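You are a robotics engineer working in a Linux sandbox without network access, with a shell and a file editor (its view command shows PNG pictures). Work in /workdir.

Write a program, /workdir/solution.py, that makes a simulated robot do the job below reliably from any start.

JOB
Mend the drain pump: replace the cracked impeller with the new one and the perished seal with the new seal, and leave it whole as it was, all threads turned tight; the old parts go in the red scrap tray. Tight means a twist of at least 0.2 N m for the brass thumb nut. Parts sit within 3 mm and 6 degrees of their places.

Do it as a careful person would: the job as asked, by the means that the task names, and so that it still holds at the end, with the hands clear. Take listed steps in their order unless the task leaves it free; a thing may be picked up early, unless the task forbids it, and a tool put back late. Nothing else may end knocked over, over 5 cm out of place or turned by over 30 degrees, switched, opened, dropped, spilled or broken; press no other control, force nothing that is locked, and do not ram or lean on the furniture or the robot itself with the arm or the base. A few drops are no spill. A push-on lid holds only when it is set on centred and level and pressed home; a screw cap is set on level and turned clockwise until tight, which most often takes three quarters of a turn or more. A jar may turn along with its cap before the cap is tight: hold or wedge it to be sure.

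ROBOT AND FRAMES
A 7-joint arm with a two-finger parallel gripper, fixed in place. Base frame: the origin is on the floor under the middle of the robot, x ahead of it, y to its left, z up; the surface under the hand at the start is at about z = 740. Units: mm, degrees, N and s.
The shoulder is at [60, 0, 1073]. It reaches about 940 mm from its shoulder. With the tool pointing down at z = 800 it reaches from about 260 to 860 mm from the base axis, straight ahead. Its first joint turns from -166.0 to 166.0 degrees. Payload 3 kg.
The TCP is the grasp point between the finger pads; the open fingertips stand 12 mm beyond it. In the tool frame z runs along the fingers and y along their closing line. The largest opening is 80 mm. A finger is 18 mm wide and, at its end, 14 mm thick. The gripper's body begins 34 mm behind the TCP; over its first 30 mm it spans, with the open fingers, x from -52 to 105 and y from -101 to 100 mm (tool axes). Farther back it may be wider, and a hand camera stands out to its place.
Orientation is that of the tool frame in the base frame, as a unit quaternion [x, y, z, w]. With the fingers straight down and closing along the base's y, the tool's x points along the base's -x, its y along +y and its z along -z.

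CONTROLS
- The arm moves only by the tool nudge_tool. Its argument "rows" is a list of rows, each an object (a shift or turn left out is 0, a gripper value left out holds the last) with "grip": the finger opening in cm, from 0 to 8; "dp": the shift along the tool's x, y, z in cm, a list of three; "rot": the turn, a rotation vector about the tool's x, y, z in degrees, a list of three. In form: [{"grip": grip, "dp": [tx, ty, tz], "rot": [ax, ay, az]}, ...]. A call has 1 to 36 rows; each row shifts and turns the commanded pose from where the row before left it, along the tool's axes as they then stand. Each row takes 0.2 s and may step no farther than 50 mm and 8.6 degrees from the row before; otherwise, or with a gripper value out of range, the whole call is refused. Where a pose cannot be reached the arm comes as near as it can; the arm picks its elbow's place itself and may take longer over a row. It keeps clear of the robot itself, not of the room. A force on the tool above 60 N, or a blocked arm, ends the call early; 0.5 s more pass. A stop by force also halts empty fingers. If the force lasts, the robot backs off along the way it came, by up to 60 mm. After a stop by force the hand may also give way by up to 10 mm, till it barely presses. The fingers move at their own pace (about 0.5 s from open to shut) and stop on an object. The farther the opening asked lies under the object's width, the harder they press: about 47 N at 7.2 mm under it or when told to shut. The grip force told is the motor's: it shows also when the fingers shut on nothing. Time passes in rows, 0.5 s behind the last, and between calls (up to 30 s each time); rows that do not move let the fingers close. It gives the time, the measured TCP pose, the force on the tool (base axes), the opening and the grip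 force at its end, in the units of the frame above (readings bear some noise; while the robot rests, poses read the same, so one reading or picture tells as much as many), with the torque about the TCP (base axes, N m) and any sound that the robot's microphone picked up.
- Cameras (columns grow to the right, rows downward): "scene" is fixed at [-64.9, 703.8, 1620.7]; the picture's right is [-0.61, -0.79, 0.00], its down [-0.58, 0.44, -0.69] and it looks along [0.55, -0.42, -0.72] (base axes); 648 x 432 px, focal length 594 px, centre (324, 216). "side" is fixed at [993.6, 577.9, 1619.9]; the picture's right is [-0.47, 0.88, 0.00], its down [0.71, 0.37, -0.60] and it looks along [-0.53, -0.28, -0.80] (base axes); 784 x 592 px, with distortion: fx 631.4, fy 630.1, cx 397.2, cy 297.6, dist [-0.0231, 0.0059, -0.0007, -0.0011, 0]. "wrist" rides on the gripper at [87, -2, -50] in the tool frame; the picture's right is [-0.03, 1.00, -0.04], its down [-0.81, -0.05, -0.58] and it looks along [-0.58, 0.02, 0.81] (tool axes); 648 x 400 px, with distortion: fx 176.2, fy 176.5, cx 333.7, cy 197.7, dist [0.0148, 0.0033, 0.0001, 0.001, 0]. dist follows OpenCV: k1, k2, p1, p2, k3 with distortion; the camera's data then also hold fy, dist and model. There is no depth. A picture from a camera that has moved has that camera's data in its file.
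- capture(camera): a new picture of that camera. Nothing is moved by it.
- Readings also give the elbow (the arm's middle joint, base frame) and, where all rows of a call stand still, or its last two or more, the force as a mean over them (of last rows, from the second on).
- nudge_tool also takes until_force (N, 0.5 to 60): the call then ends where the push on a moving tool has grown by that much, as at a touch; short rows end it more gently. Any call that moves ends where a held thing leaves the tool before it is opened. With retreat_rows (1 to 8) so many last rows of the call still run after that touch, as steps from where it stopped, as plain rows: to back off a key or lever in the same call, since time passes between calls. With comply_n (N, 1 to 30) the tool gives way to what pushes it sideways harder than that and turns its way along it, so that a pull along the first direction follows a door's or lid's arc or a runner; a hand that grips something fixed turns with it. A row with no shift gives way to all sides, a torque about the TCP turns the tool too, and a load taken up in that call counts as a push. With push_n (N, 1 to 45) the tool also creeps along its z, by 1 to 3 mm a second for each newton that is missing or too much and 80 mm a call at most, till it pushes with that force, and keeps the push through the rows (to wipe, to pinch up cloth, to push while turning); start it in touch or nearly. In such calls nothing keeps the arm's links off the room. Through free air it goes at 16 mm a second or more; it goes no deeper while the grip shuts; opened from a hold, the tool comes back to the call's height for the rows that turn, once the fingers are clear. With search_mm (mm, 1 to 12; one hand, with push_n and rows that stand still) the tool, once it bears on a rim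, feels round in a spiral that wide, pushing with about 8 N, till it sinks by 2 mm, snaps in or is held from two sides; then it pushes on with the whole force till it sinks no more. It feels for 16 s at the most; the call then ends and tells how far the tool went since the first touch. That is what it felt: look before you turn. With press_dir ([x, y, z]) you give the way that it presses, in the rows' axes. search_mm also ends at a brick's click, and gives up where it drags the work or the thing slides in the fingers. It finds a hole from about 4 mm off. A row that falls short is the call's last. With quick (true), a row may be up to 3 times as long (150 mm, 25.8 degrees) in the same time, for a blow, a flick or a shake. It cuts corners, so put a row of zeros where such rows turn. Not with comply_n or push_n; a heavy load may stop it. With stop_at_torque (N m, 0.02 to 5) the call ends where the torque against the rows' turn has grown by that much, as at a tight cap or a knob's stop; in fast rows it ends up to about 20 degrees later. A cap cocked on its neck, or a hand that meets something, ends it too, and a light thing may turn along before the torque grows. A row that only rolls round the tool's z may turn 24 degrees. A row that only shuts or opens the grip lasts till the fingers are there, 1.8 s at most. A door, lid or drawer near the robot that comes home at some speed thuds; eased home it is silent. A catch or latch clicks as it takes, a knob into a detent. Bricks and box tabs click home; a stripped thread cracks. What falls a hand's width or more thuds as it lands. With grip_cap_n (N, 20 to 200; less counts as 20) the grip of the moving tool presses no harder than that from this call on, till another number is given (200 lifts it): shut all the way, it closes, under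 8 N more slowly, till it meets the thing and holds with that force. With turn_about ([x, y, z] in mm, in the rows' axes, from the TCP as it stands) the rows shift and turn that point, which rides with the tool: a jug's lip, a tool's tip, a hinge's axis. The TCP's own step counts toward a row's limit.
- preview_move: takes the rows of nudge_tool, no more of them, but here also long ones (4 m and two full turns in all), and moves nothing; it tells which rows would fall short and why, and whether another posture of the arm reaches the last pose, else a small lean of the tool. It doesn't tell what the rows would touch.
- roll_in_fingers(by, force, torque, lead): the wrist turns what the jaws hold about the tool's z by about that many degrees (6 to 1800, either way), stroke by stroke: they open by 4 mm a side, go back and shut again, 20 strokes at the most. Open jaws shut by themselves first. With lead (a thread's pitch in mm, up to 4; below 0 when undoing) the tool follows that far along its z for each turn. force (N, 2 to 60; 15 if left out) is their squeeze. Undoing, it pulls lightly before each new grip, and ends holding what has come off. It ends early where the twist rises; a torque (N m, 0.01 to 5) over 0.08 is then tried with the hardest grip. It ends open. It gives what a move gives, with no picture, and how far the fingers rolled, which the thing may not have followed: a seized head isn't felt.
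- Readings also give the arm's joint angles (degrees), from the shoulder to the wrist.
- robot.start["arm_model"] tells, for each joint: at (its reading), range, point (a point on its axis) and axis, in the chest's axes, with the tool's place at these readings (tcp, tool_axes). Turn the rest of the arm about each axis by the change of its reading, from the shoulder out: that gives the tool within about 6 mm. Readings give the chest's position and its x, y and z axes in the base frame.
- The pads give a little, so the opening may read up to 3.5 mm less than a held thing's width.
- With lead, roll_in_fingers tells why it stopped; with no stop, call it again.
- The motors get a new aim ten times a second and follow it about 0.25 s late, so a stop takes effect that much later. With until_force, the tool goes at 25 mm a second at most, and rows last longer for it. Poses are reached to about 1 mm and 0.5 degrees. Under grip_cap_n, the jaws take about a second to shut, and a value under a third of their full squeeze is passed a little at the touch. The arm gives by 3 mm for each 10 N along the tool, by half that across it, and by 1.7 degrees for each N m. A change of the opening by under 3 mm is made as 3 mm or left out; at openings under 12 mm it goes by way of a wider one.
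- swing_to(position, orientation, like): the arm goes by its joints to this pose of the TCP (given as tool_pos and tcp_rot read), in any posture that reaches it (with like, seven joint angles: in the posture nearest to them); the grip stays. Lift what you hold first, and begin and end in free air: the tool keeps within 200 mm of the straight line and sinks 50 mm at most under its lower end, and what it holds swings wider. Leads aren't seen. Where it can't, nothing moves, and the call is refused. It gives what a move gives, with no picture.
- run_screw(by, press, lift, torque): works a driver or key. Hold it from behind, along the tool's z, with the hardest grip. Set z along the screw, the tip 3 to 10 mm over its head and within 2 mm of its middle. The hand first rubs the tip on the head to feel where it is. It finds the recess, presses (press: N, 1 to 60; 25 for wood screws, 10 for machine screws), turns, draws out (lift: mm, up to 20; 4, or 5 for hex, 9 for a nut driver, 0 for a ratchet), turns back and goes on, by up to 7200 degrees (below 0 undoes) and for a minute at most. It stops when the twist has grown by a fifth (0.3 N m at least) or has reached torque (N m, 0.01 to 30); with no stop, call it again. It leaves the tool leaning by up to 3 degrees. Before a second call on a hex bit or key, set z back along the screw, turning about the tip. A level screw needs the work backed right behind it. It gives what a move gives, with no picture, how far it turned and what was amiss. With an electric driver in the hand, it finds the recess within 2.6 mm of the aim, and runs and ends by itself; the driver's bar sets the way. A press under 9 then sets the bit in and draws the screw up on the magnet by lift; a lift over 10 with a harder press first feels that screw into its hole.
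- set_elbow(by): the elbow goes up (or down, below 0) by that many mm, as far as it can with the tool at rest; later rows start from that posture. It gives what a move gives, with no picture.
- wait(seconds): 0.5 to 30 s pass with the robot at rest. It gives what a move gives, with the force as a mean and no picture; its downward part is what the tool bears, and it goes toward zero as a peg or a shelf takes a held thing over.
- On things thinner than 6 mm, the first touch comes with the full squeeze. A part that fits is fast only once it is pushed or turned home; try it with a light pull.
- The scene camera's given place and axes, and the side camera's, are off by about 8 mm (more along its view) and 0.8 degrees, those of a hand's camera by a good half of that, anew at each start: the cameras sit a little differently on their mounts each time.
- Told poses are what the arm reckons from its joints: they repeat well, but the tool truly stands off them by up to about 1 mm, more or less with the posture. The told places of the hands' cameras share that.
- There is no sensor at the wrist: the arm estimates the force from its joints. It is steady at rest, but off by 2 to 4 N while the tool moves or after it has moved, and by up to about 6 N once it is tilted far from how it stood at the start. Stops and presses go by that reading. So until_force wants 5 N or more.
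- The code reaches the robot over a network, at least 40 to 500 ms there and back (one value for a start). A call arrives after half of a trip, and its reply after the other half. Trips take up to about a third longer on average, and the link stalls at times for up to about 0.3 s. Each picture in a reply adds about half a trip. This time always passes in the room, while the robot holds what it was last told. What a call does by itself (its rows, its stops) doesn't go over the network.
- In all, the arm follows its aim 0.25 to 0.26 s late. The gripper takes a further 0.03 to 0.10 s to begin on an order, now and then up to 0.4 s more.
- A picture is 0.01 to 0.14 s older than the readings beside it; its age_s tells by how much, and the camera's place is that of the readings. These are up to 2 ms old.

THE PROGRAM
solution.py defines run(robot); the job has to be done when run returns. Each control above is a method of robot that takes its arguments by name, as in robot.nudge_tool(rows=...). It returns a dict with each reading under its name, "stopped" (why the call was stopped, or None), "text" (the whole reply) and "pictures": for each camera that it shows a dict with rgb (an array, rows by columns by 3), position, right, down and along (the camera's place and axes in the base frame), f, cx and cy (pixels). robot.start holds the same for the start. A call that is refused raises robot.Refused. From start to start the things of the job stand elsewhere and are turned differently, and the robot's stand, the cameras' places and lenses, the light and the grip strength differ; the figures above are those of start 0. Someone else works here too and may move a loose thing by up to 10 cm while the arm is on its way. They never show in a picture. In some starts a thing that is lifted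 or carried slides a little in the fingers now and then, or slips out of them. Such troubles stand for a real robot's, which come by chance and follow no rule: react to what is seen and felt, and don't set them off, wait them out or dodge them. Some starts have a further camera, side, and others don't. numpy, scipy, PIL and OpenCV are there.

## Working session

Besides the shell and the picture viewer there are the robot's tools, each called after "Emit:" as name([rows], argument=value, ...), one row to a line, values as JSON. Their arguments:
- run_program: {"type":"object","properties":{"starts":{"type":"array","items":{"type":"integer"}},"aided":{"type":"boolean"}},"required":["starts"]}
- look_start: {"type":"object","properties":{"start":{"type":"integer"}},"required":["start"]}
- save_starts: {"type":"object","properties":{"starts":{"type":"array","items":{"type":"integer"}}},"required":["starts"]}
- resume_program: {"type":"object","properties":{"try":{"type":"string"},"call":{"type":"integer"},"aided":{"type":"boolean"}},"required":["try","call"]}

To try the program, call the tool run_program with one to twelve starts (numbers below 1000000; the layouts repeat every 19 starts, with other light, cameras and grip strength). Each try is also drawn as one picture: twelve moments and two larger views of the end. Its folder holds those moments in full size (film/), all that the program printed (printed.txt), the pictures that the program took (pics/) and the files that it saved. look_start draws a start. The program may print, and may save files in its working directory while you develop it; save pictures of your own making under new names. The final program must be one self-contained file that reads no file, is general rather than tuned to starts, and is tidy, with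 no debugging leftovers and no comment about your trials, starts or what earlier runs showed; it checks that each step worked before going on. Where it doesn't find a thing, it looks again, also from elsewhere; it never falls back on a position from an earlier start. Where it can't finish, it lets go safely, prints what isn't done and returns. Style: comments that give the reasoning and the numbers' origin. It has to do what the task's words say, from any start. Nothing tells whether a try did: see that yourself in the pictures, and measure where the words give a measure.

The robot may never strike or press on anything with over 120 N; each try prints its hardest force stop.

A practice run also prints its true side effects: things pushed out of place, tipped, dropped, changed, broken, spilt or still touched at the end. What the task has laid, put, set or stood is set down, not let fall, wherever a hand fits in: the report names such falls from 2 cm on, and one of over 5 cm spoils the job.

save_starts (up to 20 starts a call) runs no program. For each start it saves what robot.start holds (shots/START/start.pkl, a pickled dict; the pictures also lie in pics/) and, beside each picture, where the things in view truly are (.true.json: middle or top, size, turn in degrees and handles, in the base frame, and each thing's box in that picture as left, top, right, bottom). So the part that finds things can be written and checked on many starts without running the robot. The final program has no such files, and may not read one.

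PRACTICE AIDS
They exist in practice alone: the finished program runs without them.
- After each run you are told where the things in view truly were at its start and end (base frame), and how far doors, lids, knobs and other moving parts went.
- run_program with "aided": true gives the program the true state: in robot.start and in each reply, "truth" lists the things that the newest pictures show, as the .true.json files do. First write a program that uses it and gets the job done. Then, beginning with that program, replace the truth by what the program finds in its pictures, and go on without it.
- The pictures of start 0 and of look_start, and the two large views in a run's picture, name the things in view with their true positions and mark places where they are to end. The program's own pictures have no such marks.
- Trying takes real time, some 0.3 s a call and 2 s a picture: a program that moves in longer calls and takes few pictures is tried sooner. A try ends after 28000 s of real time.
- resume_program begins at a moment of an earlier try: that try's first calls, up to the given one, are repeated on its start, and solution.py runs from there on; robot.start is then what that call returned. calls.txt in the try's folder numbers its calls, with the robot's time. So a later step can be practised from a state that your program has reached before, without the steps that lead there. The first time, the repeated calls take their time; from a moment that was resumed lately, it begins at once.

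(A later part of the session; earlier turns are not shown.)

```bash
cd /workdir && cat src/00_head.py src/10_arm.py src/20_view.py
```

```text
"""Mend the drain pump: new impeller and seal in, the old ones into the scrap tray.

Lengths are in mm, angles in degrees, places in the base frame unless said otherwise.
"""
from collections import namedtuple

import cv2
import numpy as np
from scipy import ndimage
from scipy.spatial.transform import Rotation

UP = np.array([0.0, 0.0, 1.0])
SHOULDER = np.array([60.0, 0.0])
TABLE_GUESS = 740.0     # the task's figure; the pump's foot gives the true height
TIP = 12.0              # the fingertips stand this far beyond the TCP


def turn(vector):
    """The rotation matrix of a rotation vector."""
    return Rotation.from_rotvec(vector, degrees=True).as_matrix()


def turn_vector(matrix):
    return Rotation.from_matrix(matrix).as_rotvec(degrees=True)


def heading(angle):
    """The level unit vector at that angle from x."""
    return np.array([np.cos(np.radians(angle)), np.sin(np.radians(angle)), 0.0])


def angle_of(vector):
    return np.degrees(np.arctan2(vector[1], vector[0]))


def bearing(place):
    """The direction of a place as seen from the shoulder."""
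    return angle_of(np.asarray(place)[:2] - SHOULDER)


def wrap(angle, period=360.0):
    return (angle + period / 2) % period - period / 2


def at(place, z):
    return np.array([place[0], place[1], z], float)


def apart(a, b):
    """The level distance of two places."""
    return np.hypot(a[0] - b[0], a[1] - b[1])


class Failed(Exception):
    """A step can't be done."""


class Lost(Failed):
    """The part is no longer in the fingers."""


# ---------------------------------------------------------------------------------------------
# The arm
# ---------------------------------------------------------------------------------------------

def tool_axes(place, yaw, lean=0.0):
    """Fingers down, the hand camera looking towards `yaw`, the jaws closing across that.

    The fingers lean away from the robot by `lean`, or by as much more as it takes to reach the place.
    By the arm's model the wrist lies 207 mm up the tool and 88 mm nearer the robot, and gets
    719 mm from the shoulder (at z = 1073) with the elbow quite straight.
    """
    while lean < 40:
        cos, sin, _ = heading(lean)
        if np.hypot(apart(place, SHOULDER) - 207 * sin - 88 * cos, place[2] + 207 * cos - 88 * sin - 1073) < 712:
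            break
        lean += 0.5
    return turn(lean * heading(bearing(place) - 90)) @ turn(yaw * UP) @ np.diag([-1.0, 1.0, -1.0])


class Arm:
    """Moves the tool to poses in the base frame.

    Rows count from the commanded pose, which the robot doesn't tell. It is kept here as `aim`,
    and a Kalman filter mends it from the readings, since every stop leaves it a little unsure.
    """

    NOISE = np.diag([0.45 ** 2] * 3 + [0.17 ** 2] * 3)      # how far readings stray from the aim
    AFTER_STOP = np.diag([1.5 ** 2] * 3 + [1.0 ** 2] * 3)

    def __init__(self, robot):
        self.robot = robot
        self.read(robot.start if "tool_pos" in robot.start else robot.wait(seconds=0.5))
        self.take_aim()

    def read(self, reply):
        self.reply = reply
        self.tcp = np.array(reply["tool_pos"], float)
        self.axes = Rotation.from_quat(reply["tcp_rot"]).as_matrix()
        self.opening, self.force = reply["width"], np.array(reply["contact_force"], float)

    def take_aim(self):
        self.aim, self.aim_axes, self.unsure = self.tcp, self.axes, self.AFTER_STOP
        self.last_aim = self.aim

    def mend_aim(self):
        lever = np.eye(6)
        lever[:3, 3:] = np.cross(np.radians(self.aim - self.last_aim), np.eye(3))
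        unsure = lever @ self.unsure @ lever.T + 0.02 * self.NOISE
        gain = unsure @ np.linalg.inv(unsure + self.NOISE)
        change = gain @ np.r_[self.tcp - self.aim, turn_vector(self.axes @ self.aim_axes.T)]
        self.aim, self.aim_axes = self.aim + change[:3], turn(change[3:]) @ self.aim_axes
        self.last_aim, self.unsure = self.aim, unsure - gain @ unsure

    @property
    def lean(self):
        lean = np.degrees(np.arcsin(self.aim_axes[:, 2] @ heading(bearing(self.aim))))
        return lean if abs(lean) > 1 else 0.0

    @property
    def yaw(self):
        """The yaw, counted on through the last joint's range, whose middle lies 45 degrees left of the bearing."""
        upright = turn(-self.lean * heading(bearing(self.aim) - 90)) @ self.aim_axes
        middle = bearing(self.aim) + 45
        return middle + wrap(angle_of(-upright[:, 0]) - middle)

    def row(self, place, rotation):
        """One row, rounded as the robot rounds it, so that the aim stays true."""
        shift, rotation = np.round((place - self.aim) @ self.aim_axes / 10, 2), np.round(rotation, 1)
        self.aim, self.aim_axes = self.aim + self.aim_axes @ shift * 10, self.aim_axes @ turn(rotation)
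        return {"dp": shift.tolist(), "rot": rotation.tolist()}

    def rows_to(self, place, axes=None, step=40.0):
        start = self.aim
        rotation = np.zeros(3) if axes is None else turn_vector(self.aim_axes.T @ axes)
        count = int(max(np.ceil(np.linalg.norm(place - start) / step), np.ceil(np.linalg.norm(rotation) / 8.4), 1))
        return [self.row(start + (place - start) * (i + 1) / count, rotation / count) for i in range(count)]

    def rows_rolling(self, angle, shift=0 * UP):
        """Rows that roll the tool clockwise as seen from above. Shifting next to nothing, they may turn 24 degrees."""
        start, count = self.aim, int(max(np.ceil(abs(angle) / 23.9), 1))
        turned = np.round(np.linspace(0, angle, count + 1), 1)
        return [self.row(start + shift * (i + 1) / count, (turned[i + 1] - turned[i]) * UP) for i in range(count)]

    def rows_to_height(self, z, step=40.0):
        return self.rows_to(at(self.aim, z), step=step)

    def send(self, rows, free=True, **options):
        """Runs the rows and tells why they stopped, if they did. `free`: the tool touches nothing at their end."""
        for first in range(0, len(rows), 36):
            self.read(self.robot.nudge_tool(rows=rows[first:first + 36], **options))
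            stop = self.reply["stopped"]
            if stop and "row's line" in stop:       # a touch; all guarded moves here are upright
                self.aim = at(self.aim, self.tcp[2])
                self.unsure = self.unsure + np.diag([0, 0, 1.0, 0, 0, 0])
            elif stop:
                self.take_aim()
            if stop:
                return stop
        if free:
            self.mend_aim()
        return None

    def jaws(self, opening):
        self.send([jaw_row(opening), {}], free=False)


def jaw_row(opening):
    return {"grip": round(float(np.clip(opening, 0, 80)) / 10, 2)}


# ---------------------------------------------------------------------------------------------
# Pictures
# ---------------------------------------------------------------------------------------------

def sample(image, pixels):
    """An image's values at an (n, m, 2) array of pixels; zero outside it."""
    pixels = np.asarray(pixels, np.float32)
    return cv2.remap(image, pixels[..., 0], pixels[..., 1], cv2.INTER_LINEAR)


def blur(image, sigma):
    return cv2.GaussianBlur(np.asarray(image, np.float32), (0, 0), sigma)


def disc(radius):
    return cv2.getStructuringElement(cv2.MORPH_ELLIPSE, (2 * radius + 1,) * 2)


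class View:
    """A picture of the hand camera, with the tool's pose and opening at that time.

    `mount` is the shift and turn (tool axes) by which the camera truly sits off its told place.
    All views share that array, so a better estimate of it also mends the earlier views.
    """

    def __init__(self, picture, tcp, axes, opening, mount):
        self.tcp, self.axes, self.opening, self.mount = tcp, axes, opening, mount
        self.place = np.array(picture["position"], float)
        self.frame = np.array([picture[key] for key in ("right", "down", "along")], float)
        self.focal = np.array([picture["f"], picture.get("fy", picture["f"])], float)
        self.centre = np.array([picture["cx"], picture["cy"]], float) - 0.5     # pixels' middles
        self.lens = np.array(picture.get("dist", np.zeros(5)), float)
        # Logarithms make an edge count alike in light and shade; the offset tames grain in the dark.
        red, green, blue = np.log(blur(picture["rgb"], 0.8) + 14.0).transpose(2, 0, 1)
        self.tones = np.dstack([(red + green + blue) / 3, blur(red - green, 0.7),
                                blur(blue - (red + green) / 2, 0.7)])           # light, redness, blueness
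        self.slope_x = cv2.Scharr(self.tones, -1, 1, 0) / 32
        self.slope_y = cv2.Scharr(self.tones, -1, 0, 1) / 32
        self.slope = np.sqrt((self.slope_x ** 2 + self.slope_y ** 2).sum(2))
        self.grain = float(np.median(self.slope))
        self.clear = self.clear_of_hand()

    def pose(self, mount=None):
        mount = self.mount if mount is None else mount
        return self.place + self.axes @ mount[:3], self.frame @ turn(self.axes @ mount[3:]).T

    def project(self, points, mount=None):
        """The pixels of points; those far outside the field of view land off the picture."""
        eye, frame = self.pose(mount)
        local = (points - eye) @ frame.T
        depth = np.maximum(local[..., 2], 1e-3)
        x, y = local[..., 0] / depth, local[..., 1] / depth
        r2 = np.minimum(x * x + y * y, 6.0)
        k1, k2, p1, p2, k3 = self.lens
        radial = 1 + r2 * (k1 + r2 * (k2 + r2 * k3))
        pixels = np.stack([x * radial + 2 * p1 * x * y + p2 * (r2 + 2 * x * x),
                           y * radial + 2 * p2 * x * y + p1 * (r2 + 2 * y * y)], -1) * self.focal + self.centre
        folded = 1 + r2 * (3 * k1 + r2 * (5 * k2 + r2 * 7 * k3)) < 0.2         # the lens formula turns back
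        pixels[(r2 >= 6.0) | folded] = -1e3
        return pixels

    def clear_of_hand(self):
        """1 where the picture shows the room, 0 on the fingers, the gripper's body and the border."""
        clear = np.zeros(self.slope.shape, np.float32)
        clear[3:-3, 3:-3] = 1
        half = self.opening / 2
        solids = [[(x, y, -32) for x in (-45, -20, 10) for y in np.linspace(-100, 100, 21)]]
        for side in (-1, 1):
            pad = [(10, -1, 13), (10, 15, 13), (10, -1, -9), (10, 20, -9)]
            link = [(10, 6, -5), (10, 20, -5), (14, 12, -36), (14, 58, -36)]
            solids += [[(s * x, side * (half + y), z) for x, y, z in part for s in (-1, 1)] for part in (pad, link)]
        for solid in solids:
            pixels = self.project(self.tcp + np.array(solid, float) @ self.axes.T)
            pixels = pixels[pixels[:, 0] > -1e3].astype(np.int32)
            if len(pixels) > 2:
                cv2.fillConvexPoly(clear, cv2.convexHull(pixels), 0)
        # Until the mount is known the fingers may show 8 mm off, at 100 mm from the camera.
        margin = int(self.focal[0] * (0.01 if self.mount.any() else 0.08))
        return cv2.erode(clear, disc(margin), borderType=cv2.BORDER_REPLICATE)

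    def edge_strength(self, pixels, normals):
        """From 0 to 1: how clearly an edge runs through each pixel (n, m, 2) square to its normal (n, 2)."""
        sx, sy = sample(self.slope_x, pixels), sample(self.slope_y, pixels)
        nx, ny = normals[:, 0, None, None], normals[:, 1, None, None]
        across = np.linalg.norm(sx * nx + sy * ny, axis=-1)
        along = np.linalg.norm(sy * nx - sx * ny, axis=-1)
        step = np.maximum(across - 0.7 * along, 0)
        return step / (step + 0.02 + 2 * self.grain)


class Plan:
    """A level grid of square cells round some places."""

    def __init__(self, places, margin, step):
        places = np.array([place[:2] for place in places])
        self.corner, self.step = places.min(0) - margin, step
        x, y = (np.arange(low, high, step) for low, high in zip(self.corner, places.max(0) + margin + step))
        self.x, self.y = np.meshgrid(x, y)
        self.shape = self.x.shape

    def points(self, z):
        return np.dstack([self.x, self.y, np.full(self.shape, z)])

    def read(self, layer, places):
        """A layer's values in the cells nearest to the places."""
        cells = np.round((np.asarray(places)[..., :2] - self.corner) / self.step).astype(int)
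        return layer[np.clip(cells[..., 1], 0, self.shape[0] - 1), np.clip(cells[..., 0], 0, self.shape[1] - 1)]

    def distance(self, place):
        return np.hypot(self.x - place[0], self.y - place[1])
```

```bash
cd /workdir && cat src/60_hand.py
```

```text
# ---------------------------------------------------------------------------------------------
# Finding, fetching and carrying
# ---------------------------------------------------------------------------------------------

HIGH = TALL + 50        # TCP heights over the table at which a held part clears everything,
LOW = 185.0             # and at which it clears the pump
TWIST = (-95, 193)      # yaws, from the bearing, that leave the last joint some 20 degrees to spare
# How far the numbers of a pose may be off, for a thing first found, and for one known to stand there.
FOUND = np.array([6, 6, 5, 8, 0, 0, 0.0])
STANDING = np.array([4, 4, 0, 4, 0, 0, 0.0])


class Worker:
    def __init__(self, robot):
        self.robot, self.arm = robot, Arm(robot)
        self.mount = np.zeros(6)
        self.table = TABLE_GUESS
        self.pump, self.pump_shape = None, PUMP
        self.bench = self.tray = self.board = self.held = None
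        self.parts = []

    # --- moving

    def move(self, make_rows, free=True):
        """Runs a move to its end. The robot also stops for a seal that merely sags, so it then looks and goes on."""
        for _ in range(4):
            stop = self.arm.send(make_rows(), free)
            if not stop:
                return
            if "left the tool" not in stop:
                break
            self.check_hold()
        raise Failed(f"the arm stopped: {stop}")

    def path(self, place, count):
        """Points on the way to a place, on an arc round the shoulder so as to stay within reach."""
        ends = [(apart(p, SHOULDER), bearing(p), p[2]) for p in (self.arm.aim, place)]
        return np.array([at(SHOULDER, z) + reach * heading(way) for reach, way, z in np.linspace(*ends, count + 1)])

    def glide(self, place, yaw=None, lean=0.0, step=40.0):
        arm = self.arm
        yaw = arm.yaw if yaw is None else yaw

        def rows():
            length = np.linalg.norm(np.diff(self.path(place, 10), axis=0), axis=1).max() * 10
            count = int(np.ceil(max(length / step, np.hypot(yaw - arm.yaw, lean - arm.lean) / 8, 1)))
            turns = np.linspace((arm.yaw, arm.lean), (yaw, lean), count + 1)
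            return [row for point, angles in zip(self.path(place, count)[1:], turns[1:])
                    for row in arm.rows_to(point, tool_axes(point, *angles), 48)]

        self.move(rows)

    def rise(self, by, step=40.0):
        self.glide(self.arm.aim + by * UP, step=step)

    def travel(self, place, yaw, lean=0.0):
        """Up, across and down. It stays low, where a part that slips falls least, unless something tall is near."""
        arm = self.arm
        near_tall = not self.bench or self.bench.plan.read(self.bench.room(LOW - 40), self.path(place, 60)).min() < 135
        z = max(self.table + (HIGH if near_tall else LOW), place[2], arm.aim[2])
        if z > arm.aim[2] + 3:
            self.rise(z - arm.aim[2])
        if z > place[2] + 3:
            self.glide(at(place, z), yaw, lean)
        self.glide(place, yaw, lean)

    def settle(self, place, axes):
        """The arm ends a move some 0.5 mm off and drops smaller shifts: go off and back until it reads right."""
        arm = self.arm
        self.move(lambda: arm.rows_to(place, axes))
        for allowed in (0.25, 0.25, 0.3, 0.3, 0.4, 0.5, 0.6):
            if apart(arm.tcp, place) <= allowed:
                return
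            self.move(lambda: arm.rows_to(place + (1.5, 1.5, 0)) + arm.rows_to(place, axes) + [{}])

    def feel_down(self, z, expected=None, force=6.0):
        """Lowers the tool to z and tells whether it touched on the way. A touch above `expected` is tried twice."""
        arm = self.arm
        for _ in range(5):
            before = arm.tcp[2]
            stop = arm.send(arm.rows_to_height(z, 2.5), free=False, until_force=force)
            if not stop:
                return False
            if "left the tool" in stop:
                self.check_hold()
            elif arm.tcp[2] < (z if expected is None else expected) + 1.5 or arm.tcp[2] > before - 1:
                break
        return True

    def best_yaw(self, place, along=None, spare=0):
        """The yaw, free or `along` a line, with most room to turn by `spare`; among good ones, the nearest."""
        first, last = bearing(place) + TWIST[0] + spare, bearing(place) + TWIST[1] - spare
        yaws = np.arange(first, last, 5) if along is None else np.arange(first + (along - first) % 180, last, 180)
        liked = (self.arm.yaw - bearing(self.arm.aim) + 20) / 2 + bearing(place)
        gaps = np.min([self.bench.clearances(place, yaws + share * spare) for share in (-1, -0.5, 0, 0.5, 1)], 0)
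        return yaws[np.argmax(np.minimum(gaps, 50) - 0.03 * abs(yaws - liked))]

    # --- looking

    def look(self):
        arm = self.arm
        return View(self.robot.capture(camera="wrist")["pictures"]["wrist"], arm.tcp, arm.axes, arm.opening, self.mount)

    def look_from_above(self, place):
        """Leaning back by 28 degrees points the camera nearly straight down; the place shows just above the fingers."""
        way, reach = bearing(place), np.interp(apart(place, SHOULDER), (380, 560, 900), (470, 645, 770))
        self.travel(at(SHOULDER, self.table + HIGH) + reach * heading(way), way, -28)
        if self.arm.opening < 78:
            self.arm.jaws(80)
        return self.look()

    def on_pump(self, x, z):
        return placed((x, 0, z), self.pump)

    def lying(self, but=None):
        return [part for part in self.parts if part.pose is not None and part is not but]

    def find_pump(self, views):
        """The pump's likeliest pose in views from above, or None."""
        size = 0.97 if self.pump is None else self.pump[SIZE]
        doubt = (10, 10, 8, 5, 0, 0, 0.04) if self.pump is None else STANDING * 2
        poses = self.pump_shape.search(views, Plan([view.tcp for view in views], 330, 4), self.table, size, 4)
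        poses = [self.pump_shape.fit(views, pose, doubt, slide=8) for pose in poses]
        scores = [self.pump_shape.likeness(views, pose) for pose in poses]
        # The pump scores about 0.4; the board or the tray, taken for its base, about 0.2.
        return poses[np.argmax(scores)] if max(scores, default=0) > 0.27 else None

    def follow_pump(self):
        """Looks at the pump from close by, as it stands free and work on it shifts it a little."""
        for _ in range(3):
            view = self.look()
            pose = self.pump_shape.fit([view], self.pump, STANDING, slide=6)
            if self.pump_shape.likeness([view], pose) > 0.22:
                self.pump = pose
                return view
            back, yaw = local(self.arm.aim, self.pump), self.arm.yaw
            self.glide(at(self.arm.aim, self.table + HIGH))
            pose = self.find_pump([self.look()])
            if pose is not None:
                pose[YAW] = self.pump[YAW] + wrap(pose[YAW] - self.pump[YAW], 180)
                self.pump = pose
                self.travel(placed(back, pose), yaw)
        raise Failed("the pump can't be made out")

    def find_part(self, part, views, plan, z):
        """The part's likeliest pose at about that height, or None."""
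        best, best_score = None, 0.22 if part.shape is BLUE_SEAL else 0.16
        for pose in part.shape.search(views, plan, z, self.pump[SIZE], 8):
            pose = part.shape.fit(views, pose, FOUND, slide=2)
            if apart(pose, SHOULDER) > 920 or any(apart(pose, other.pose) < 15 for other in self.lying(part)):
                continue
            score = part.shape.likeness(views, pose)
            if self.bench:              # labels, lids and floor tiles have round marks too
                unfit = (self.bench.heights == TALL) | ~self.bench.top
                score -= 0.2 * self.bench.plan.read(unfit, circle_round(pose[:3], [part.radius + 15])).mean()
                if part.pose is not None:       # one not seen before is itself on the map, as an unknown thing
                    score -= self.bench.plan.read(unfit, circle_round(pose[:3], [part.radius / 2])).mean()
            if score > best_score and (z > self.table + 40 or apart(pose, self.pump) > 75):
                best, best_score = pose, score
        return best

    def map_bench(self, views):
        places = [self.pump, self.tray.middle] + [part.pose for part in self.lying()]
        bench = self.bench = Bench(views, places, self.table, self.pump_shape, self.pump)
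        x, y, size = bench.plan.x, bench.plan.y, self.pump[SIZE]
        base = Patch(self.pump[:2], 180 * size, 130 * size, self.pump[YAW], 1)
        for patch, height in ((self.tray, TRAY_RIM), (self.board, RAIL_TOP), (base, 12)):
            if patch:
                bench.name(inside(patch, x, y, 3), inside(patch, x, y, 22), height)
        # Ears, nuts, coils and outlet all stay within 76 mm of the pump's axis.
        bench.name(bench.plan.distance(self.pump) < 76 * size, bench.plan.distance(self.pump) < 120, SPOUT_TOP * size)
        for part in self.lying():
            near = bench.plan.distance(part.pose) < part.radius + 18
            bench.name(near, near, 0)
        bench.drop_specks()

    def seek(self, part):
        """Looks for a part that isn't where it was, from above and then from more and more sides."""
        last, views = part.pose.copy(), []
        way = bearing(last)
        for side, spread in ((90, 90), (-90, 90), (0, 150), (180, 150), (90, 280), (-90, 280)):
            views.append(self.look_from_above(last[:3] + spread * heading(way + side)))
            if len(views) % 2 == 0:
                pose = self.find_part(part, views, Plan([last], 100 + 70 * len(views), 2), self.table + 4)
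                if pose is None and apart(last, self.pump) < 90:
                    pose = self.find_part(part, views, Plan([self.pump], 70, 2), self.on_pump(0, part.seat + 4)[2])
                if pose is not None:
                    pose[YAW] = last[YAW] + wrap(pose[YAW] - last[YAW], part.shape.period or 360)
                    part.pose = pose
                    return
        raise Failed(f"the {part.name} can't be found")

    def spot(self, part):
        """Looks at a lying part from close by; tells whether it is there, and mends its pose."""
        view = self.look()
        pose = part.pose.copy()
        if pose[2] < self.table + 20 and not part.ring:     # what it stands on is known better than seen
            pose[2] = self.table + max([0] + [height for patch, height in ((self.board, BOARD_TOP), (self.tray, TRAY_FLOOR))
                                              if patch and inside(patch, *pose[:2], 0)])
            doubt = STANDING
        else:
            doubt = STANDING + (0, 0, 2, 0, 0, 0, 0)
        pose = part.shape.fit([view], pose, doubt, slide=8)
        if part.shape.likeness([view], pose) < 0.13:
            return False
        part.pose = pose
        return True

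    # --- holding

    def jaws_on(self, part):
        return max(part.width - 4.5, part.shut + 1) < self.arm.opening < part.width + (2 if part.ring else 4)

    def take_hold(self, part, pose):
        """Shuts the fingers on the part standing at that pose; tells whether they met it."""
        arm = self.arm
        arm.jaws(part.shut)
        if not part.soft and not self.jaws_on(part):
            return False
        foot = (pose[:3] - arm.tcp) @ arm.axes
        foot[1] = -part.side            # the jaws centre what they close on
        self.held, part.pose, part.in_hand = part, None, (foot, pose[YAW] - arm.yaw)
        return True

    def held_pose(self):
        foot, yaw = self.held.in_hand
        pose = pose_of(self.arm.tcp + self.arm.axes @ foot, self.arm.yaw + yaw, self.pump[SIZE])
        pose[4:6] = self.arm.lean * heading(bearing(self.arm.tcp) - 90)[:2]
        return pose

    def see_held(self, view):
        """The held part's pose in that view, and how well it shows."""
        shape = self.held.shape
        pose = shape.fit([view], self.held_pose(), (2, 2, 3, 3, 3, 3, 0), slide=8)
        return pose, shape.likeness([view], pose)

    def check_hold(self):
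        part = self.held
        if part and (self.see_held(self.look())[1] < 0.14 if part.soft else self.arm.opening < part.shut + 1):
            part.pose, self.held = pose_of(at(self.arm.tcp, self.table), self.held_pose()[YAW], self.pump[SIZE]), None
            raise Lost(f"the {part.name} slipped from the fingers")

    def let_go(self):
        self.arm.jaws(self.held.open)
        self.held = None

    def grip_line(self, part):
        """The line that the camera must look along for a grip on the lying part, if any."""
        if part.shape is COVER:         # both ears in view
            return part.pose[YAW] + 90
        if part.ring and apart(part.pose, self.pump) < 40:      # fingers between the studs
            return self.pump[YAW]
        if part.ring and self.board and inside(self.board, *part.pose[:2], 0):      # fingers beside the rails
            return self.board.yaw
        return None

    def pick_up(self, part):
        arm = self.arm
        for _ in range(6):
            grip = part.pose[:3] + part.grip * UP
            yaw = self.best_yaw(grip, self.grip_line(part))
            self.travel(grip + 38 * UP, yaw)
            arm.jaws(max(part.open, 50))
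            if not self.spot(part):
                self.seek(part)
                continue
            grip = part.grip_place(part.pose, yaw)
            arm.jaws(part.open)
            self.settle(at(grip, part.pose[2] + part.height + TIP + 5), tool_axes(grip, yaw))
            if self.feel_down(grip[2]):
                if arm.tcp[2] > grip[2] + 3:        # a finger has come down on it
                    continue
                self.rise(1.2)
            if self.take_hold(part, part.pose):
                self.rise(25, step=6)
                self.check_hold()
                return
            arm.jaws(part.open)
        raise Failed(f"the {part.name} can't be picked up")

    def set_down(self, place, yaw):
        """Stands the held part on the surface at that place, by touch."""
        part = self.held
        grip = place - tool_axes(place, yaw) @ part.in_hand[0]
        self.travel(grip + 45 * UP, yaw)
        self.check_hold()
        self.glide(grip + 18 * UP, yaw, self.lean_at(grip + 18 * UP), step=12)
        if not self.feel_down(grip[2] - 10, expected=grip[2] + 1):
            raise Failed(f"there is nothing to stand the {part.name} on")
        part.pose = pose_of(at(self.held_pose(), place[2]), self.held_pose()[YAW], self.pump[SIZE])
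        self.let_go()
        self.rise(38, step=15)

    def lean_at(self, place):
        return np.degrees(np.arccos(-tool_axes(place, 0)[2, 2]))

    def bring(self, part, put):
        """Gets the part in hand and puts it away with `put`; after a slip it finds it and begins again."""
        for _ in range(5):
            try:
                if self.held is not part:
                    self.pick_up(part)
                return put()
            except Lost:
                self.seek(part)
        raise Failed(f"the {part.name} keeps slipping")

    def park(self):
        """Stands the held part on bare table near the pump, with room for the hand and the forearm."""
        bench, plan, part = self.bench, self.bench.plan, self.held
        bare = np.minimum(plan.step * ndimage.distance_transform_edt(bench.bare & bench.top), bench.room(1, self.lying()))
        reach, tall = plan.distance(SHOULDER), bench.room(LOW - 40)
        under_forearm = SHOULDER + (plan.points(0)[..., :2] - SHOULDER) * (1 - 230 / np.maximum(reach, 230))[..., None]

        def short(room, wanted):
            return np.maximum(wanted - room, 0)

        cost = (plan.distance(self.pump) + 20 * short(bare, part.radius + 35) + 20 * short(bench.room(45), 130)
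                + 5 * short(tall, 200) + 2 * short(plan.read(tall, under_forearm), 130)
                + 20 * short(reach, 380) + 20 * short(760, reach))
        place = plan.points(self.table)[np.unravel_index(cost.argmin(), cost.shape)]
        self.set_down(place, self.best_yaw(place + part.grip * UP))
```

```bash
cd /workdir && cat src/70_job.py
```

```text
# ---------------------------------------------------------------------------------------------
# The job
# ---------------------------------------------------------------------------------------------

class Mender(Worker):

    # --- taking stock

    def lookouts(self):
        """Places to look at from above: round where the scene camera looks, then farther afield."""
        scene = self.robot.start["pictures"]["scene"]
        eye, along = np.array(scene["position"]), np.array(scene["along"])
        middle = np.clip(bearing(eye + along * (TABLE_GUESS - eye[2]) / along[2]), -45, 45)
        side = 1 if bearing(self.arm.tcp) > middle else -1
        for reach, way in ((550, 25), (550, 0), (550, -25), (400, -12), (400, 18), (600, 45),
                           (740, 25), (740, 0), (740, -25), (600, -45)):
            yield at(SHOULDER, 0) + reach * heading(middle + side * way)

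    def take_stock(self):
        lookouts = self.lookouts()
        views = [self.look_from_above(next(lookouts)) for _ in range(3)]

        def look_for(name, find):
            while (found := find()) is None:
                place = next(lookouts, None)
                if place is None:
                    raise Failed(f"the {name} can't be found")
                views.append(self.look_from_above(place))
            return found

        views.append(self.look_from_above(look_for("pump", lambda: self.find_pump(views))))
        self.pump = look_for("pump", lambda: self.find_pump(views))
        self.measure_pump(views)
        self.name_parts(self.pump[SIZE])

        def around(step):
            return Plan([view.tcp for view in views], 350, step)

        views.append(self.look_from_above(look_for("tray", lambda: find_tray(views, around(3), self.table, 0.6)).middle))
        self.tray = look_for("tray", lambda: find_tray(views[-1:], around(3), self.table) or find_tray(views, around(3), self.table))
        seal, impeller = self.new_seal, self.new_impeller
        seal.pose = look_for(seal.name, lambda: self.find_part(seal, views, around(2), self.table + RAIL_TOP))
        views.append(self.look_from_above(seal.pose))
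        self.board = find_board(views, seal.pose[:3], self.table)
        self.map_bench(views)
        impeller.pose = look_for(impeller.name, lambda: self.find_part(impeller, views, around(2), self.table + 2))
        views.append(self.look_from_above(impeller.pose))
        self.map_bench(views)

    def measure_pump(self, views):
        """Finds the pump's pose and size, and with them the camera's true mount.

        Rolling the hand over the pump swings the mount's error round, which tells it from the pump's
        place. No roll does that for the height, so the spout's top is touched.
        """
        arm, doubt, way = self.arm, np.array([10, 10, 10, 5, 0, 0, 0.04]), bearing(self.pump)
        self.pump = PUMP.fit(views, self.pump, doubt, slide=10, calibrate=True)
        self.travel(self.on_pump(0, SPOUT_TOP) + 110 * UP - 25 * heading(way), way)
        views = views + [self.look()]
        self.pump = PUMP.fit(views, self.pump, doubt, slide=12, calibrate=True)
        for twist in (-60, 50, 160):
            self.glide(self.on_pump(0, SPOUT_TOP) + 35 * UP, way + twist, step=20)
            views.append(self.look())
        self.pump = PUMP.fit(views, self.pump, doubt, slide=16, calibrate=True)
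        top = self.on_pump(0, SPOUT_TOP) + TIP * UP
        arm.jaws(16)                    # both fingertips over the spout's wall
        self.glide(top + 10 * UP, way)
        if not self.feel_down(top[2] - 10, expected=top[2] + 1):
            raise Failed("the pump isn't where it was seen")
        self.mount[2] -= arm.tcp[2] - top[2]
        self.pump[2] += arm.tcp[2] - top[2]
        for view in views:
            view.clear = view.clear_of_hand()
        for _ in range(2):              # the foot's height hangs on the size, and the size on the height
            self.pump = PUMP.fit(views, self.pump, doubt * (1, 1, 0, 1, 1, 1, 1), calibrate=True)
            self.table = self.pump[2] = arm.tcp[2] - TIP - SPOUT_TOP * self.pump[SIZE]

    def name_parts(self, size):
        # The fingers widen upwards and the spout stands close by, so a nut is held high up.
        self.nuts = [Part("thumb nut", NUT, size, 14.5, 17, 27.8, 9.5, NUT_SEAT, stud) for stud in (-STUD, STUD)]
        self.cover = Part("cover", COVER, size, 69, 40, 32, 22, COVER_SEAT)
        self.old_impeller, self.new_impeller = (Part(name, IMPELLER, size, 21, 35, 13, 14.5, IMPELLER_SEAT)
                                                for name in ("cracked impeller", "new impeller"))
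        # Pinched across, the old seal would jam on its lip: it is taken by its wall, above the 3 mm lip.
        self.old_seal = Part("perished seal", SEAL, size, 29, SEAL_HEIGHT, 4.5, 3.4, SHOULDER_TOP, side=26.4)
        self.new_seal = Part("new seal", BLUE_SEAL, size, 29, SEAL_HEIGHT, 58, 7.3, SHOULDER_TOP)
        self.parts = [*self.nuts, self.cover, self.old_impeller, self.new_impeller, self.old_seal, self.new_seal]

    # --- over the pump

    def hover(self, part, height, yaw):
        """Brings the hand to where it would hold the part's foot at that height over its seat, and looks."""
        self.travel(self.on_pump(part.stud, height) + part.grip * UP, yaw)
        self.check_hold()
        return self.follow_pump()

    def seat_of(self, part):
        return pose_of(self.on_pump(part.stud, part.seat), self.pump[YAW], self.pump[SIZE])

    def proud(self, part):
        """Feels with the fingertips how much higher the part's top stands than when it is seated."""
        arm = self.arm
        top = self.seat_of(part)[:3] + (part.height + part.mark + TIP) * UP
        self.glide(top + 12 * UP, step=15)
        arm.jaws((2 * part.radius if part.ring else part.width) - 17)       # each tip, 14 mm thick, over its rim
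        self.feel_down(top[2] - 6, expected=top[2] + 0.5)
        height = arm.tcp[2] - top[2]
        self.rise(6)
        return height

    def wring(self, z, force):
        """Works the held impeller along its shaft to that height, twisting it to and fro.

        The fit may hold harder than the pump weighs; friction spent on the twist lets a light pull
        or push do. The arm is a spring of about 2 N/mm that also bends sideways under load,
        which would cock the impeller, so each stroke gives way to the side.
        """
        arm, rest, yaw = self.arm, self.arm.force, self.arm.yaw
        way, heights = np.sign(z - arm.tcp[2]), []
        for stroke in range(30):
            load = arm.force - rest
            shift = at(np.clip(0.15 * load, -1, 1), np.clip((way * force + load[2]) / 2.5, -5, 5))
            arm.send(arm.rows_to(arm.aim + shift) + arm.rows_rolling(arm.yaw - yaw + 35 * (-1) ** stroke), free=False)
            heights.append(way * arm.tcp[2])
            if heights[-1] > way * z or (stroke > 4 and heights[-1] < heights[-3] + 0.3):
                break
        arm.send(arm.rows_rolling(arm.yaw - yaw) + arm.rows_to(arm.tcp, step=5), free=False)

    def lift_off(self, part, along=None):
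        """Takes a part straight up off its seat."""
        arm = self.arm
        yaw = self.best_yaw(self.seat_of(part)[:3] + part.grip * UP, along, 35 * (part.shape is IMPELLER))
        self.hover(part, part.seat + 40, yaw)
        part.mark = self.proud(part)
        for outwards in (0, -0.8, 0.8, 0, -1.4):
            seat = self.seat_of(part)
            seat[2] += part.mark
            grip = part.grip_place(seat, yaw) + outwards * heading(yaw + 90) * part.ring
            arm.jaws(part.open)
            self.settle(at(grip, seat[2] + part.height + TIP + 5), tool_axes(seat, yaw))
            self.feel_down(grip[2])
            if arm.tcp[2] < grip[2] + 1.5 and self.take_hold(part, seat):
                if part.shape is IMPELLER:
                    self.wring(grip[2] + 17, 9)
                try:
                    self.glide(grip + 36 * UP, step=3)
                    return self.check_hold()
                except Lost:
                    pass
            arm.jaws(part.open)
            self.glide(at(seat, grip[2] + 40))
            arm.jaws(80)
            self.follow_pump()
            if abs(self.proud(part)) > 2:
                part.pose = seat
                raise Lost(f"the {part.name} has come off its seat")
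        raise Failed(f"the {part.name} won't come off")

    def take_out(self, part, take, put):
        try:
            take()
        except Lost:
            self.seek(part)
        self.bring(part, put)

    def line_up(self, entry, yaw):
        """Holds the part over its seat, its foot just above the height `entry`; gives the TCP's height when seated."""
        arm, part = self.arm, self.held
        view = self.hover(part, entry + 14, yaw)
        pose, (seen, likeness) = self.held_pose(), self.see_held(view)
        # The cover's holes show it to 0.3 mm. Smaller parts show less exactly than the grip placed them,
        # most of all along the line of sight, so the picture only counts if they have plainly slid.
        shift, sight = seen[:3] - pose[:3], pose[:3] - view.pose()[0]
        aside = np.linalg.norm(np.cross(shift, sight)) / np.linalg.norm(sight)
        if likeness > 0.2 and (part.shape is COVER or aside > 2 or np.linalg.norm(shift) > 6):
            pose = seen
        seat = self.seat_of(part)
        twist = turn(wrap(seat[YAW] - pose[YAW], 180) * UP * (part.shape is COVER))
        target = seat[:3] + twist @ (arm.tcp - pose[:3])
        self.settle(target + ((entry - part.seat) * seat[SIZE] + 6) * UP, twist @ arm.axes)
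        return target[2]

    def slip_on(self, entry, yaw, rest, push):
        """Lowers the held part onto its shaft or studs until it is within `rest` of its seat."""
        arm = self.arm
        for attempt in range(4):
            seated = self.line_up(entry, yaw)
            self.feel_down(seated - 4, expected=seated + rest, force=5)
            if arm.tcp[2] > seated + rest:
                arm.send([{}] * 5, free=False, push_n=push, search_mm=3 + attempt)
                arm.take_aim()
                self.check_hold()
                self.feel_down(seated - 4, expected=seated + rest, force=5)
            if arm.tcp[2] <= seated + rest:
                return seated
            self.rise(30, step=5)
        raise Failed(f"the {self.held.name} won't go on")

    # --- the nuts

    def stroke(self, place):
        """The widest range of yaws, a quarter turn at least, in which the hand swings clear of everything."""
        yaws = bearing(place) + np.arange(TWIST[0], TWIST[1] + 1, 6)
        gaps = self.bench.clearances(place, yaws)
        runs, _ = ndimage.label(gaps >= min(8, ndimage.minimum_filter1d(gaps, 16, mode="constant", cval=-1e3).max()))
        longest = yaws[runs == 1 + np.bincount(runs)[1:].argmax()]
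        return longest[0], longest[-1]

    def regrip(self, nut, raised, yaw):
        """Opens, swings round to that yaw high enough to pass the spout, and grips the nut on its stud."""
        arm, self.held = self.arm, None
        pose = self.seat_of(nut)
        pose[2] += raised
        grip = pose[:3] + nut.grip * UP
        self.move(lambda: [jaw_row(nut.width + 7)] + arm.rows_to(grip + 12 * UP) + arm.rows_rolling(arm.yaw - yaw)
                  + arm.rows_to(grip, tool_axes(grip, yaw), 6))
        if not self.take_hold(nut, pose):
            raise Failed("a thumb nut can't be gripped")

    def undo_nut(self, nut):
        arm = self.arm
        first, last = self.stroke(self.seat_of(nut)[:3] + nut.grip * UP)
        self.hover(nut, SPOUT_TOP + 5, first)
        turns = 0.0
        while turns < 2 * THREAD:
            self.regrip(nut, min(turns, THREAD), first)
            arm.send(arm.rows_rolling(first - last, (last - first) / 360 * UP) + [{}], free=False)
            turns += (arm.yaw - first) / 360
            if turns > THREAD - 1:
                # A light pull: the arm gives while the thread holds, and follows once the nut is free.
                before = arm.tcp[2]
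                arm.send(arm.rows_to_height(before + 3.5) + [{}], free=False)
                if arm.tcp[2] > before + 2 and not arm.send(arm.rows_to_height(before + 18, 4), until_force=9):
                    return self.check_hold()
                self.check_hold()
        raise Failed("a thumb nut won't come off")

    def do_up_nut(self):
        arm, nut = self.arm, self.held
        first, last = self.stroke(self.seat_of(nut)[:3] + nut.grip * UP)
        self.slip_on(STUD_TOP, last, THREAD + 3, 5)
        raised = THREAD * self.pump[SIZE]
        for _ in range(int(2 * THREAD * 360 / (last - first))):
            self.regrip(nut, max(raised, 0), last)
            # The stop acts late: asked for 0.35 N m, it leaves about 0.5, well over the 0.2 wanted.
            fall = np.clip(raised, 0, (last - first) / 360)
            stop = arm.send(arm.rows_rolling(last - first, -fall * UP) + [{}], free=False, stop_at_torque=0.35)
            raised -= (last - arm.yaw) / 360
            if (stop or raised < -1) and raised < 2 and self.is_tight(nut, last):
                self.let_go()
                return self.rise(35)
        self.let_go()
        raise Failed("a thumb nut won't tighten")

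    def is_tight(self, nut, yaw):
        """With a fresh grip, the hand winds on a little and reads at rest what twist the nut bears."""
        arm = self.arm
        self.regrip(nut, 0, yaw)
        slack, twists = arm.reply["torque"][2], []
        for _ in range(3):
            arm.send(arm.rows_rolling(2) + [{}], free=False)
            twists.append(arm.reply["torque"][2] - slack)
        return np.median(twists) > 0.3      # the 0.2 N m wanted, and 0.1 that a reading may be off

    # --- the steps

    def open_pump(self):
        for nut, left in zip(self.nuts, (NUT.shifted(STUD, NUT_SEAT), Shape())):
            self.take_out(nut, lambda: self.undo_nut(nut), self.park)
            self.pump_shape = BODY + COVER.shifted(0, COVER_SEAT) + left
        self.take_out(self.cover, lambda: self.lift_off(self.cover, self.pump[YAW] + 90), self.park)
        self.pump_shape = BODY

    def check_tray(self):
        """The tray is loose, so it is looked at again before anything is taken there."""
        views = []
        for shift in (0, 120, -120):
            views.append(self.look_from_above(at(self.tray.middle, 0) + shift * heading(bearing(self.tray.middle) + 90)))
            tray = find_tray(views, Plan([self.tray.middle], 280, 3), self.table)
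            if tray:
                self.tray = tray
                return
        raise Failed("the tray can't be found")

    def scrap(self):
        """The impeller goes into the tray's nearest corner. That leaves its length to the seal and the fingers."""
        tray, middle = self.tray, at(self.tray.middle, self.table + TRAY_FLOOR)
        along, across = (way * -np.sign(way @ heading(bearing(middle))) for way in map(heading, (tray.yaw, tray.yaw + 90)))
        if self.held.ring:
            place = middle - 12 * along - (tray.width / 2 - 50) * across
            self.set_down(place, self.best_yaw(place + self.held.grip * UP, tray.yaw + 90))
        else:
            place = middle + (tray.length / 2 - 37) * along + (tray.width / 2 - 39) * across
            self.set_down(place, self.best_yaw(place + self.held.grip * UP, bearing(place)))

    def scrap_old_parts(self):
        """The seal comes out while the shaft is bare, as a finger has to go inside it."""
        self.check_tray()
        self.take_out(self.old_impeller, lambda: self.lift_off(self.old_impeller), self.scrap)
        self.take_out(self.old_seal, lambda: self.lift_off(self.old_seal, self.pump[YAW]), self.scrap)
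        self.new_impeller.mark, self.new_seal.mark = self.old_impeller.mark, self.old_seal.mark

    def fit_impeller(self):
        arm, impeller = self.arm, self.held
        # Its vanes stand as the old one's did, if the wrist gets there with room to twist.
        yaw = self.best_yaw(self.on_pump(0, STUD_TOP), self.pump[YAW] - wrap(impeller.in_hand[1], 60), 35)
        seated = self.slip_on(SHAFT_TOP, yaw, (SHAFT_TOP - IMPELLER_SEAT) * self.pump[SIZE] - 2, 12)
        for push in (20, 28, 36):
            arm.send(arm.rows_to(arm.aim, tool_axes(arm.aim, yaw)) + [{}], free=False)
            self.wring(seated + 0.3, push)
            self.let_go()
            pose = self.seat_of(impeller)
            pose[2] += (height := self.proud(impeller))
            self.rise(20)
            if abs(height) < 1:
                return
            arm.jaws(impeller.open)
            self.follow_pump()
            self.settle(at(self.pump, arm.aim[2] - 15), tool_axes(self.pump, yaw))
            if self.feel_down(pose[2] + impeller.grip) or not self.take_hold(impeller, pose):
                impeller.pose = pose
                raise Lost("the new impeller isn't on its shaft")
            seated = arm.tcp[2] - height - 1
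        self.let_go()
        raise Failed("the new impeller won't go home")

    def fit_seal(self):
        """Lays the seal on the lip. It has 0.6 mm of play there, so the jaws then nudge it to the middle until it drops."""
        arm, seal = self.arm, self.held
        yaw = self.best_yaw(self.on_pump(0, STUD_TOP), self.pump[YAW], 50)
        self.line_up(STUD_TOP - 10, yaw)
        z = self.seat_of(seal)[2] + seal.mark + TIP + 1.2
        self.feel_down(z)
        self.let_go()
        off = 0 * UP
        for _ in range(5):
            seen = []
            for twist in (-45, 45):     # the studs leave no room for fingers on their own line
                place = at(self.pump[:3] - 0.7 * off / max(np.linalg.norm(off), 1), z)
                self.glide(place, yaw + twist)
                self.settle(place, tool_axes(place, yaw + twist))
                arm.send([jaw_row(seal.width - 0.8), {}, jaw_row(seal.open)])
                view = self.follow_pump()
                pose = BLUE_SEAL.fit([view], self.seat_of(seal), (3, 3, 2, 0, 3, 3, 0), slide=6)
                seen.append((*(pose - self.pump)[:2], BLUE_SEAL.likeness([view], pose)))
            off, likeness = at(np.mean(seen, 0), 0), np.mean(seen, 0)[2]
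            self.rise(16)
            if likeness < 0.1:
                seal.pose = self.seat_of(seal)
                raise Lost("the new seal isn't on the pump")
            if self.proud(seal) < 1.3 and np.linalg.norm(off) < 1.3:       # riding on the lip, it stands 3 mm high
                return self.rise(25)
            arm.jaws(seal.open + 4)
            self.feel_down(z)
        raise Failed("the new seal won't seat")

    def close_pump(self):
        self.bring(self.cover, self.fit_cover)
        self.pump_shape = BODY + COVER.shifted(0, COVER_SEAT)
        for nut in self.nuts:
            self.bring(nut, self.do_up_nut)
            self.pump_shape += NUT.shifted(nut.stud, NUT_SEAT)

    def fit_cover(self):
        # The same way round as it came off, if the wrist gets there.
        first = bearing(self.pump) + TWIST[0]
        yaw = first + (self.pump[YAW] - self.cover.in_hand[1] - first) % 360
        self.slip_on(STUD_TOP, yaw if yaw < bearing(self.pump) + TWIST[1] else yaw - 180, 1.8, 8)
        self.let_go()
        self.rise(35)

    def stand_clear(self):
        """Puts down what is still held and lifts the hand."""
        try:
            if self.held:
                self.park()
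        except Failed:
            self.held = None
        self.arm.jaws(self.arm.opening + 6)
        self.glide(at(self.arm.aim, self.table + HIGH))


def run(robot):
    mender = Mender(robot)
    steps = [("finding the pump, the spares and the tray", mender.take_stock),
             ("taking off the nuts and the cover", mender.open_pump),
             ("scrapping the old impeller and seal", mender.scrap_old_parts),
             ("fitting the new impeller", lambda: mender.bring(mender.new_impeller, mender.fit_impeller)),
             ("fitting the new seal", lambda: mender.bring(mender.new_seal, mender.fit_seal)),
             ("refitting the cover and tightening the nuts", mender.close_pump)]
    try:
        while steps:
            steps[0][1]()
            del steps[0]
        print("The pump is mended.")
    except (Failed, robot.Refused) as trouble:
        print(f"Stopped, as {trouble}. Not done: {'; '.join(name for name, _ in steps)}.")
        mender.arm.take_aim()
    try:
        mender.stand_clear()
    except (Failed, robot.Refused) as trouble:
        print(f"The hand may not be clear, as {trouble}.")
```

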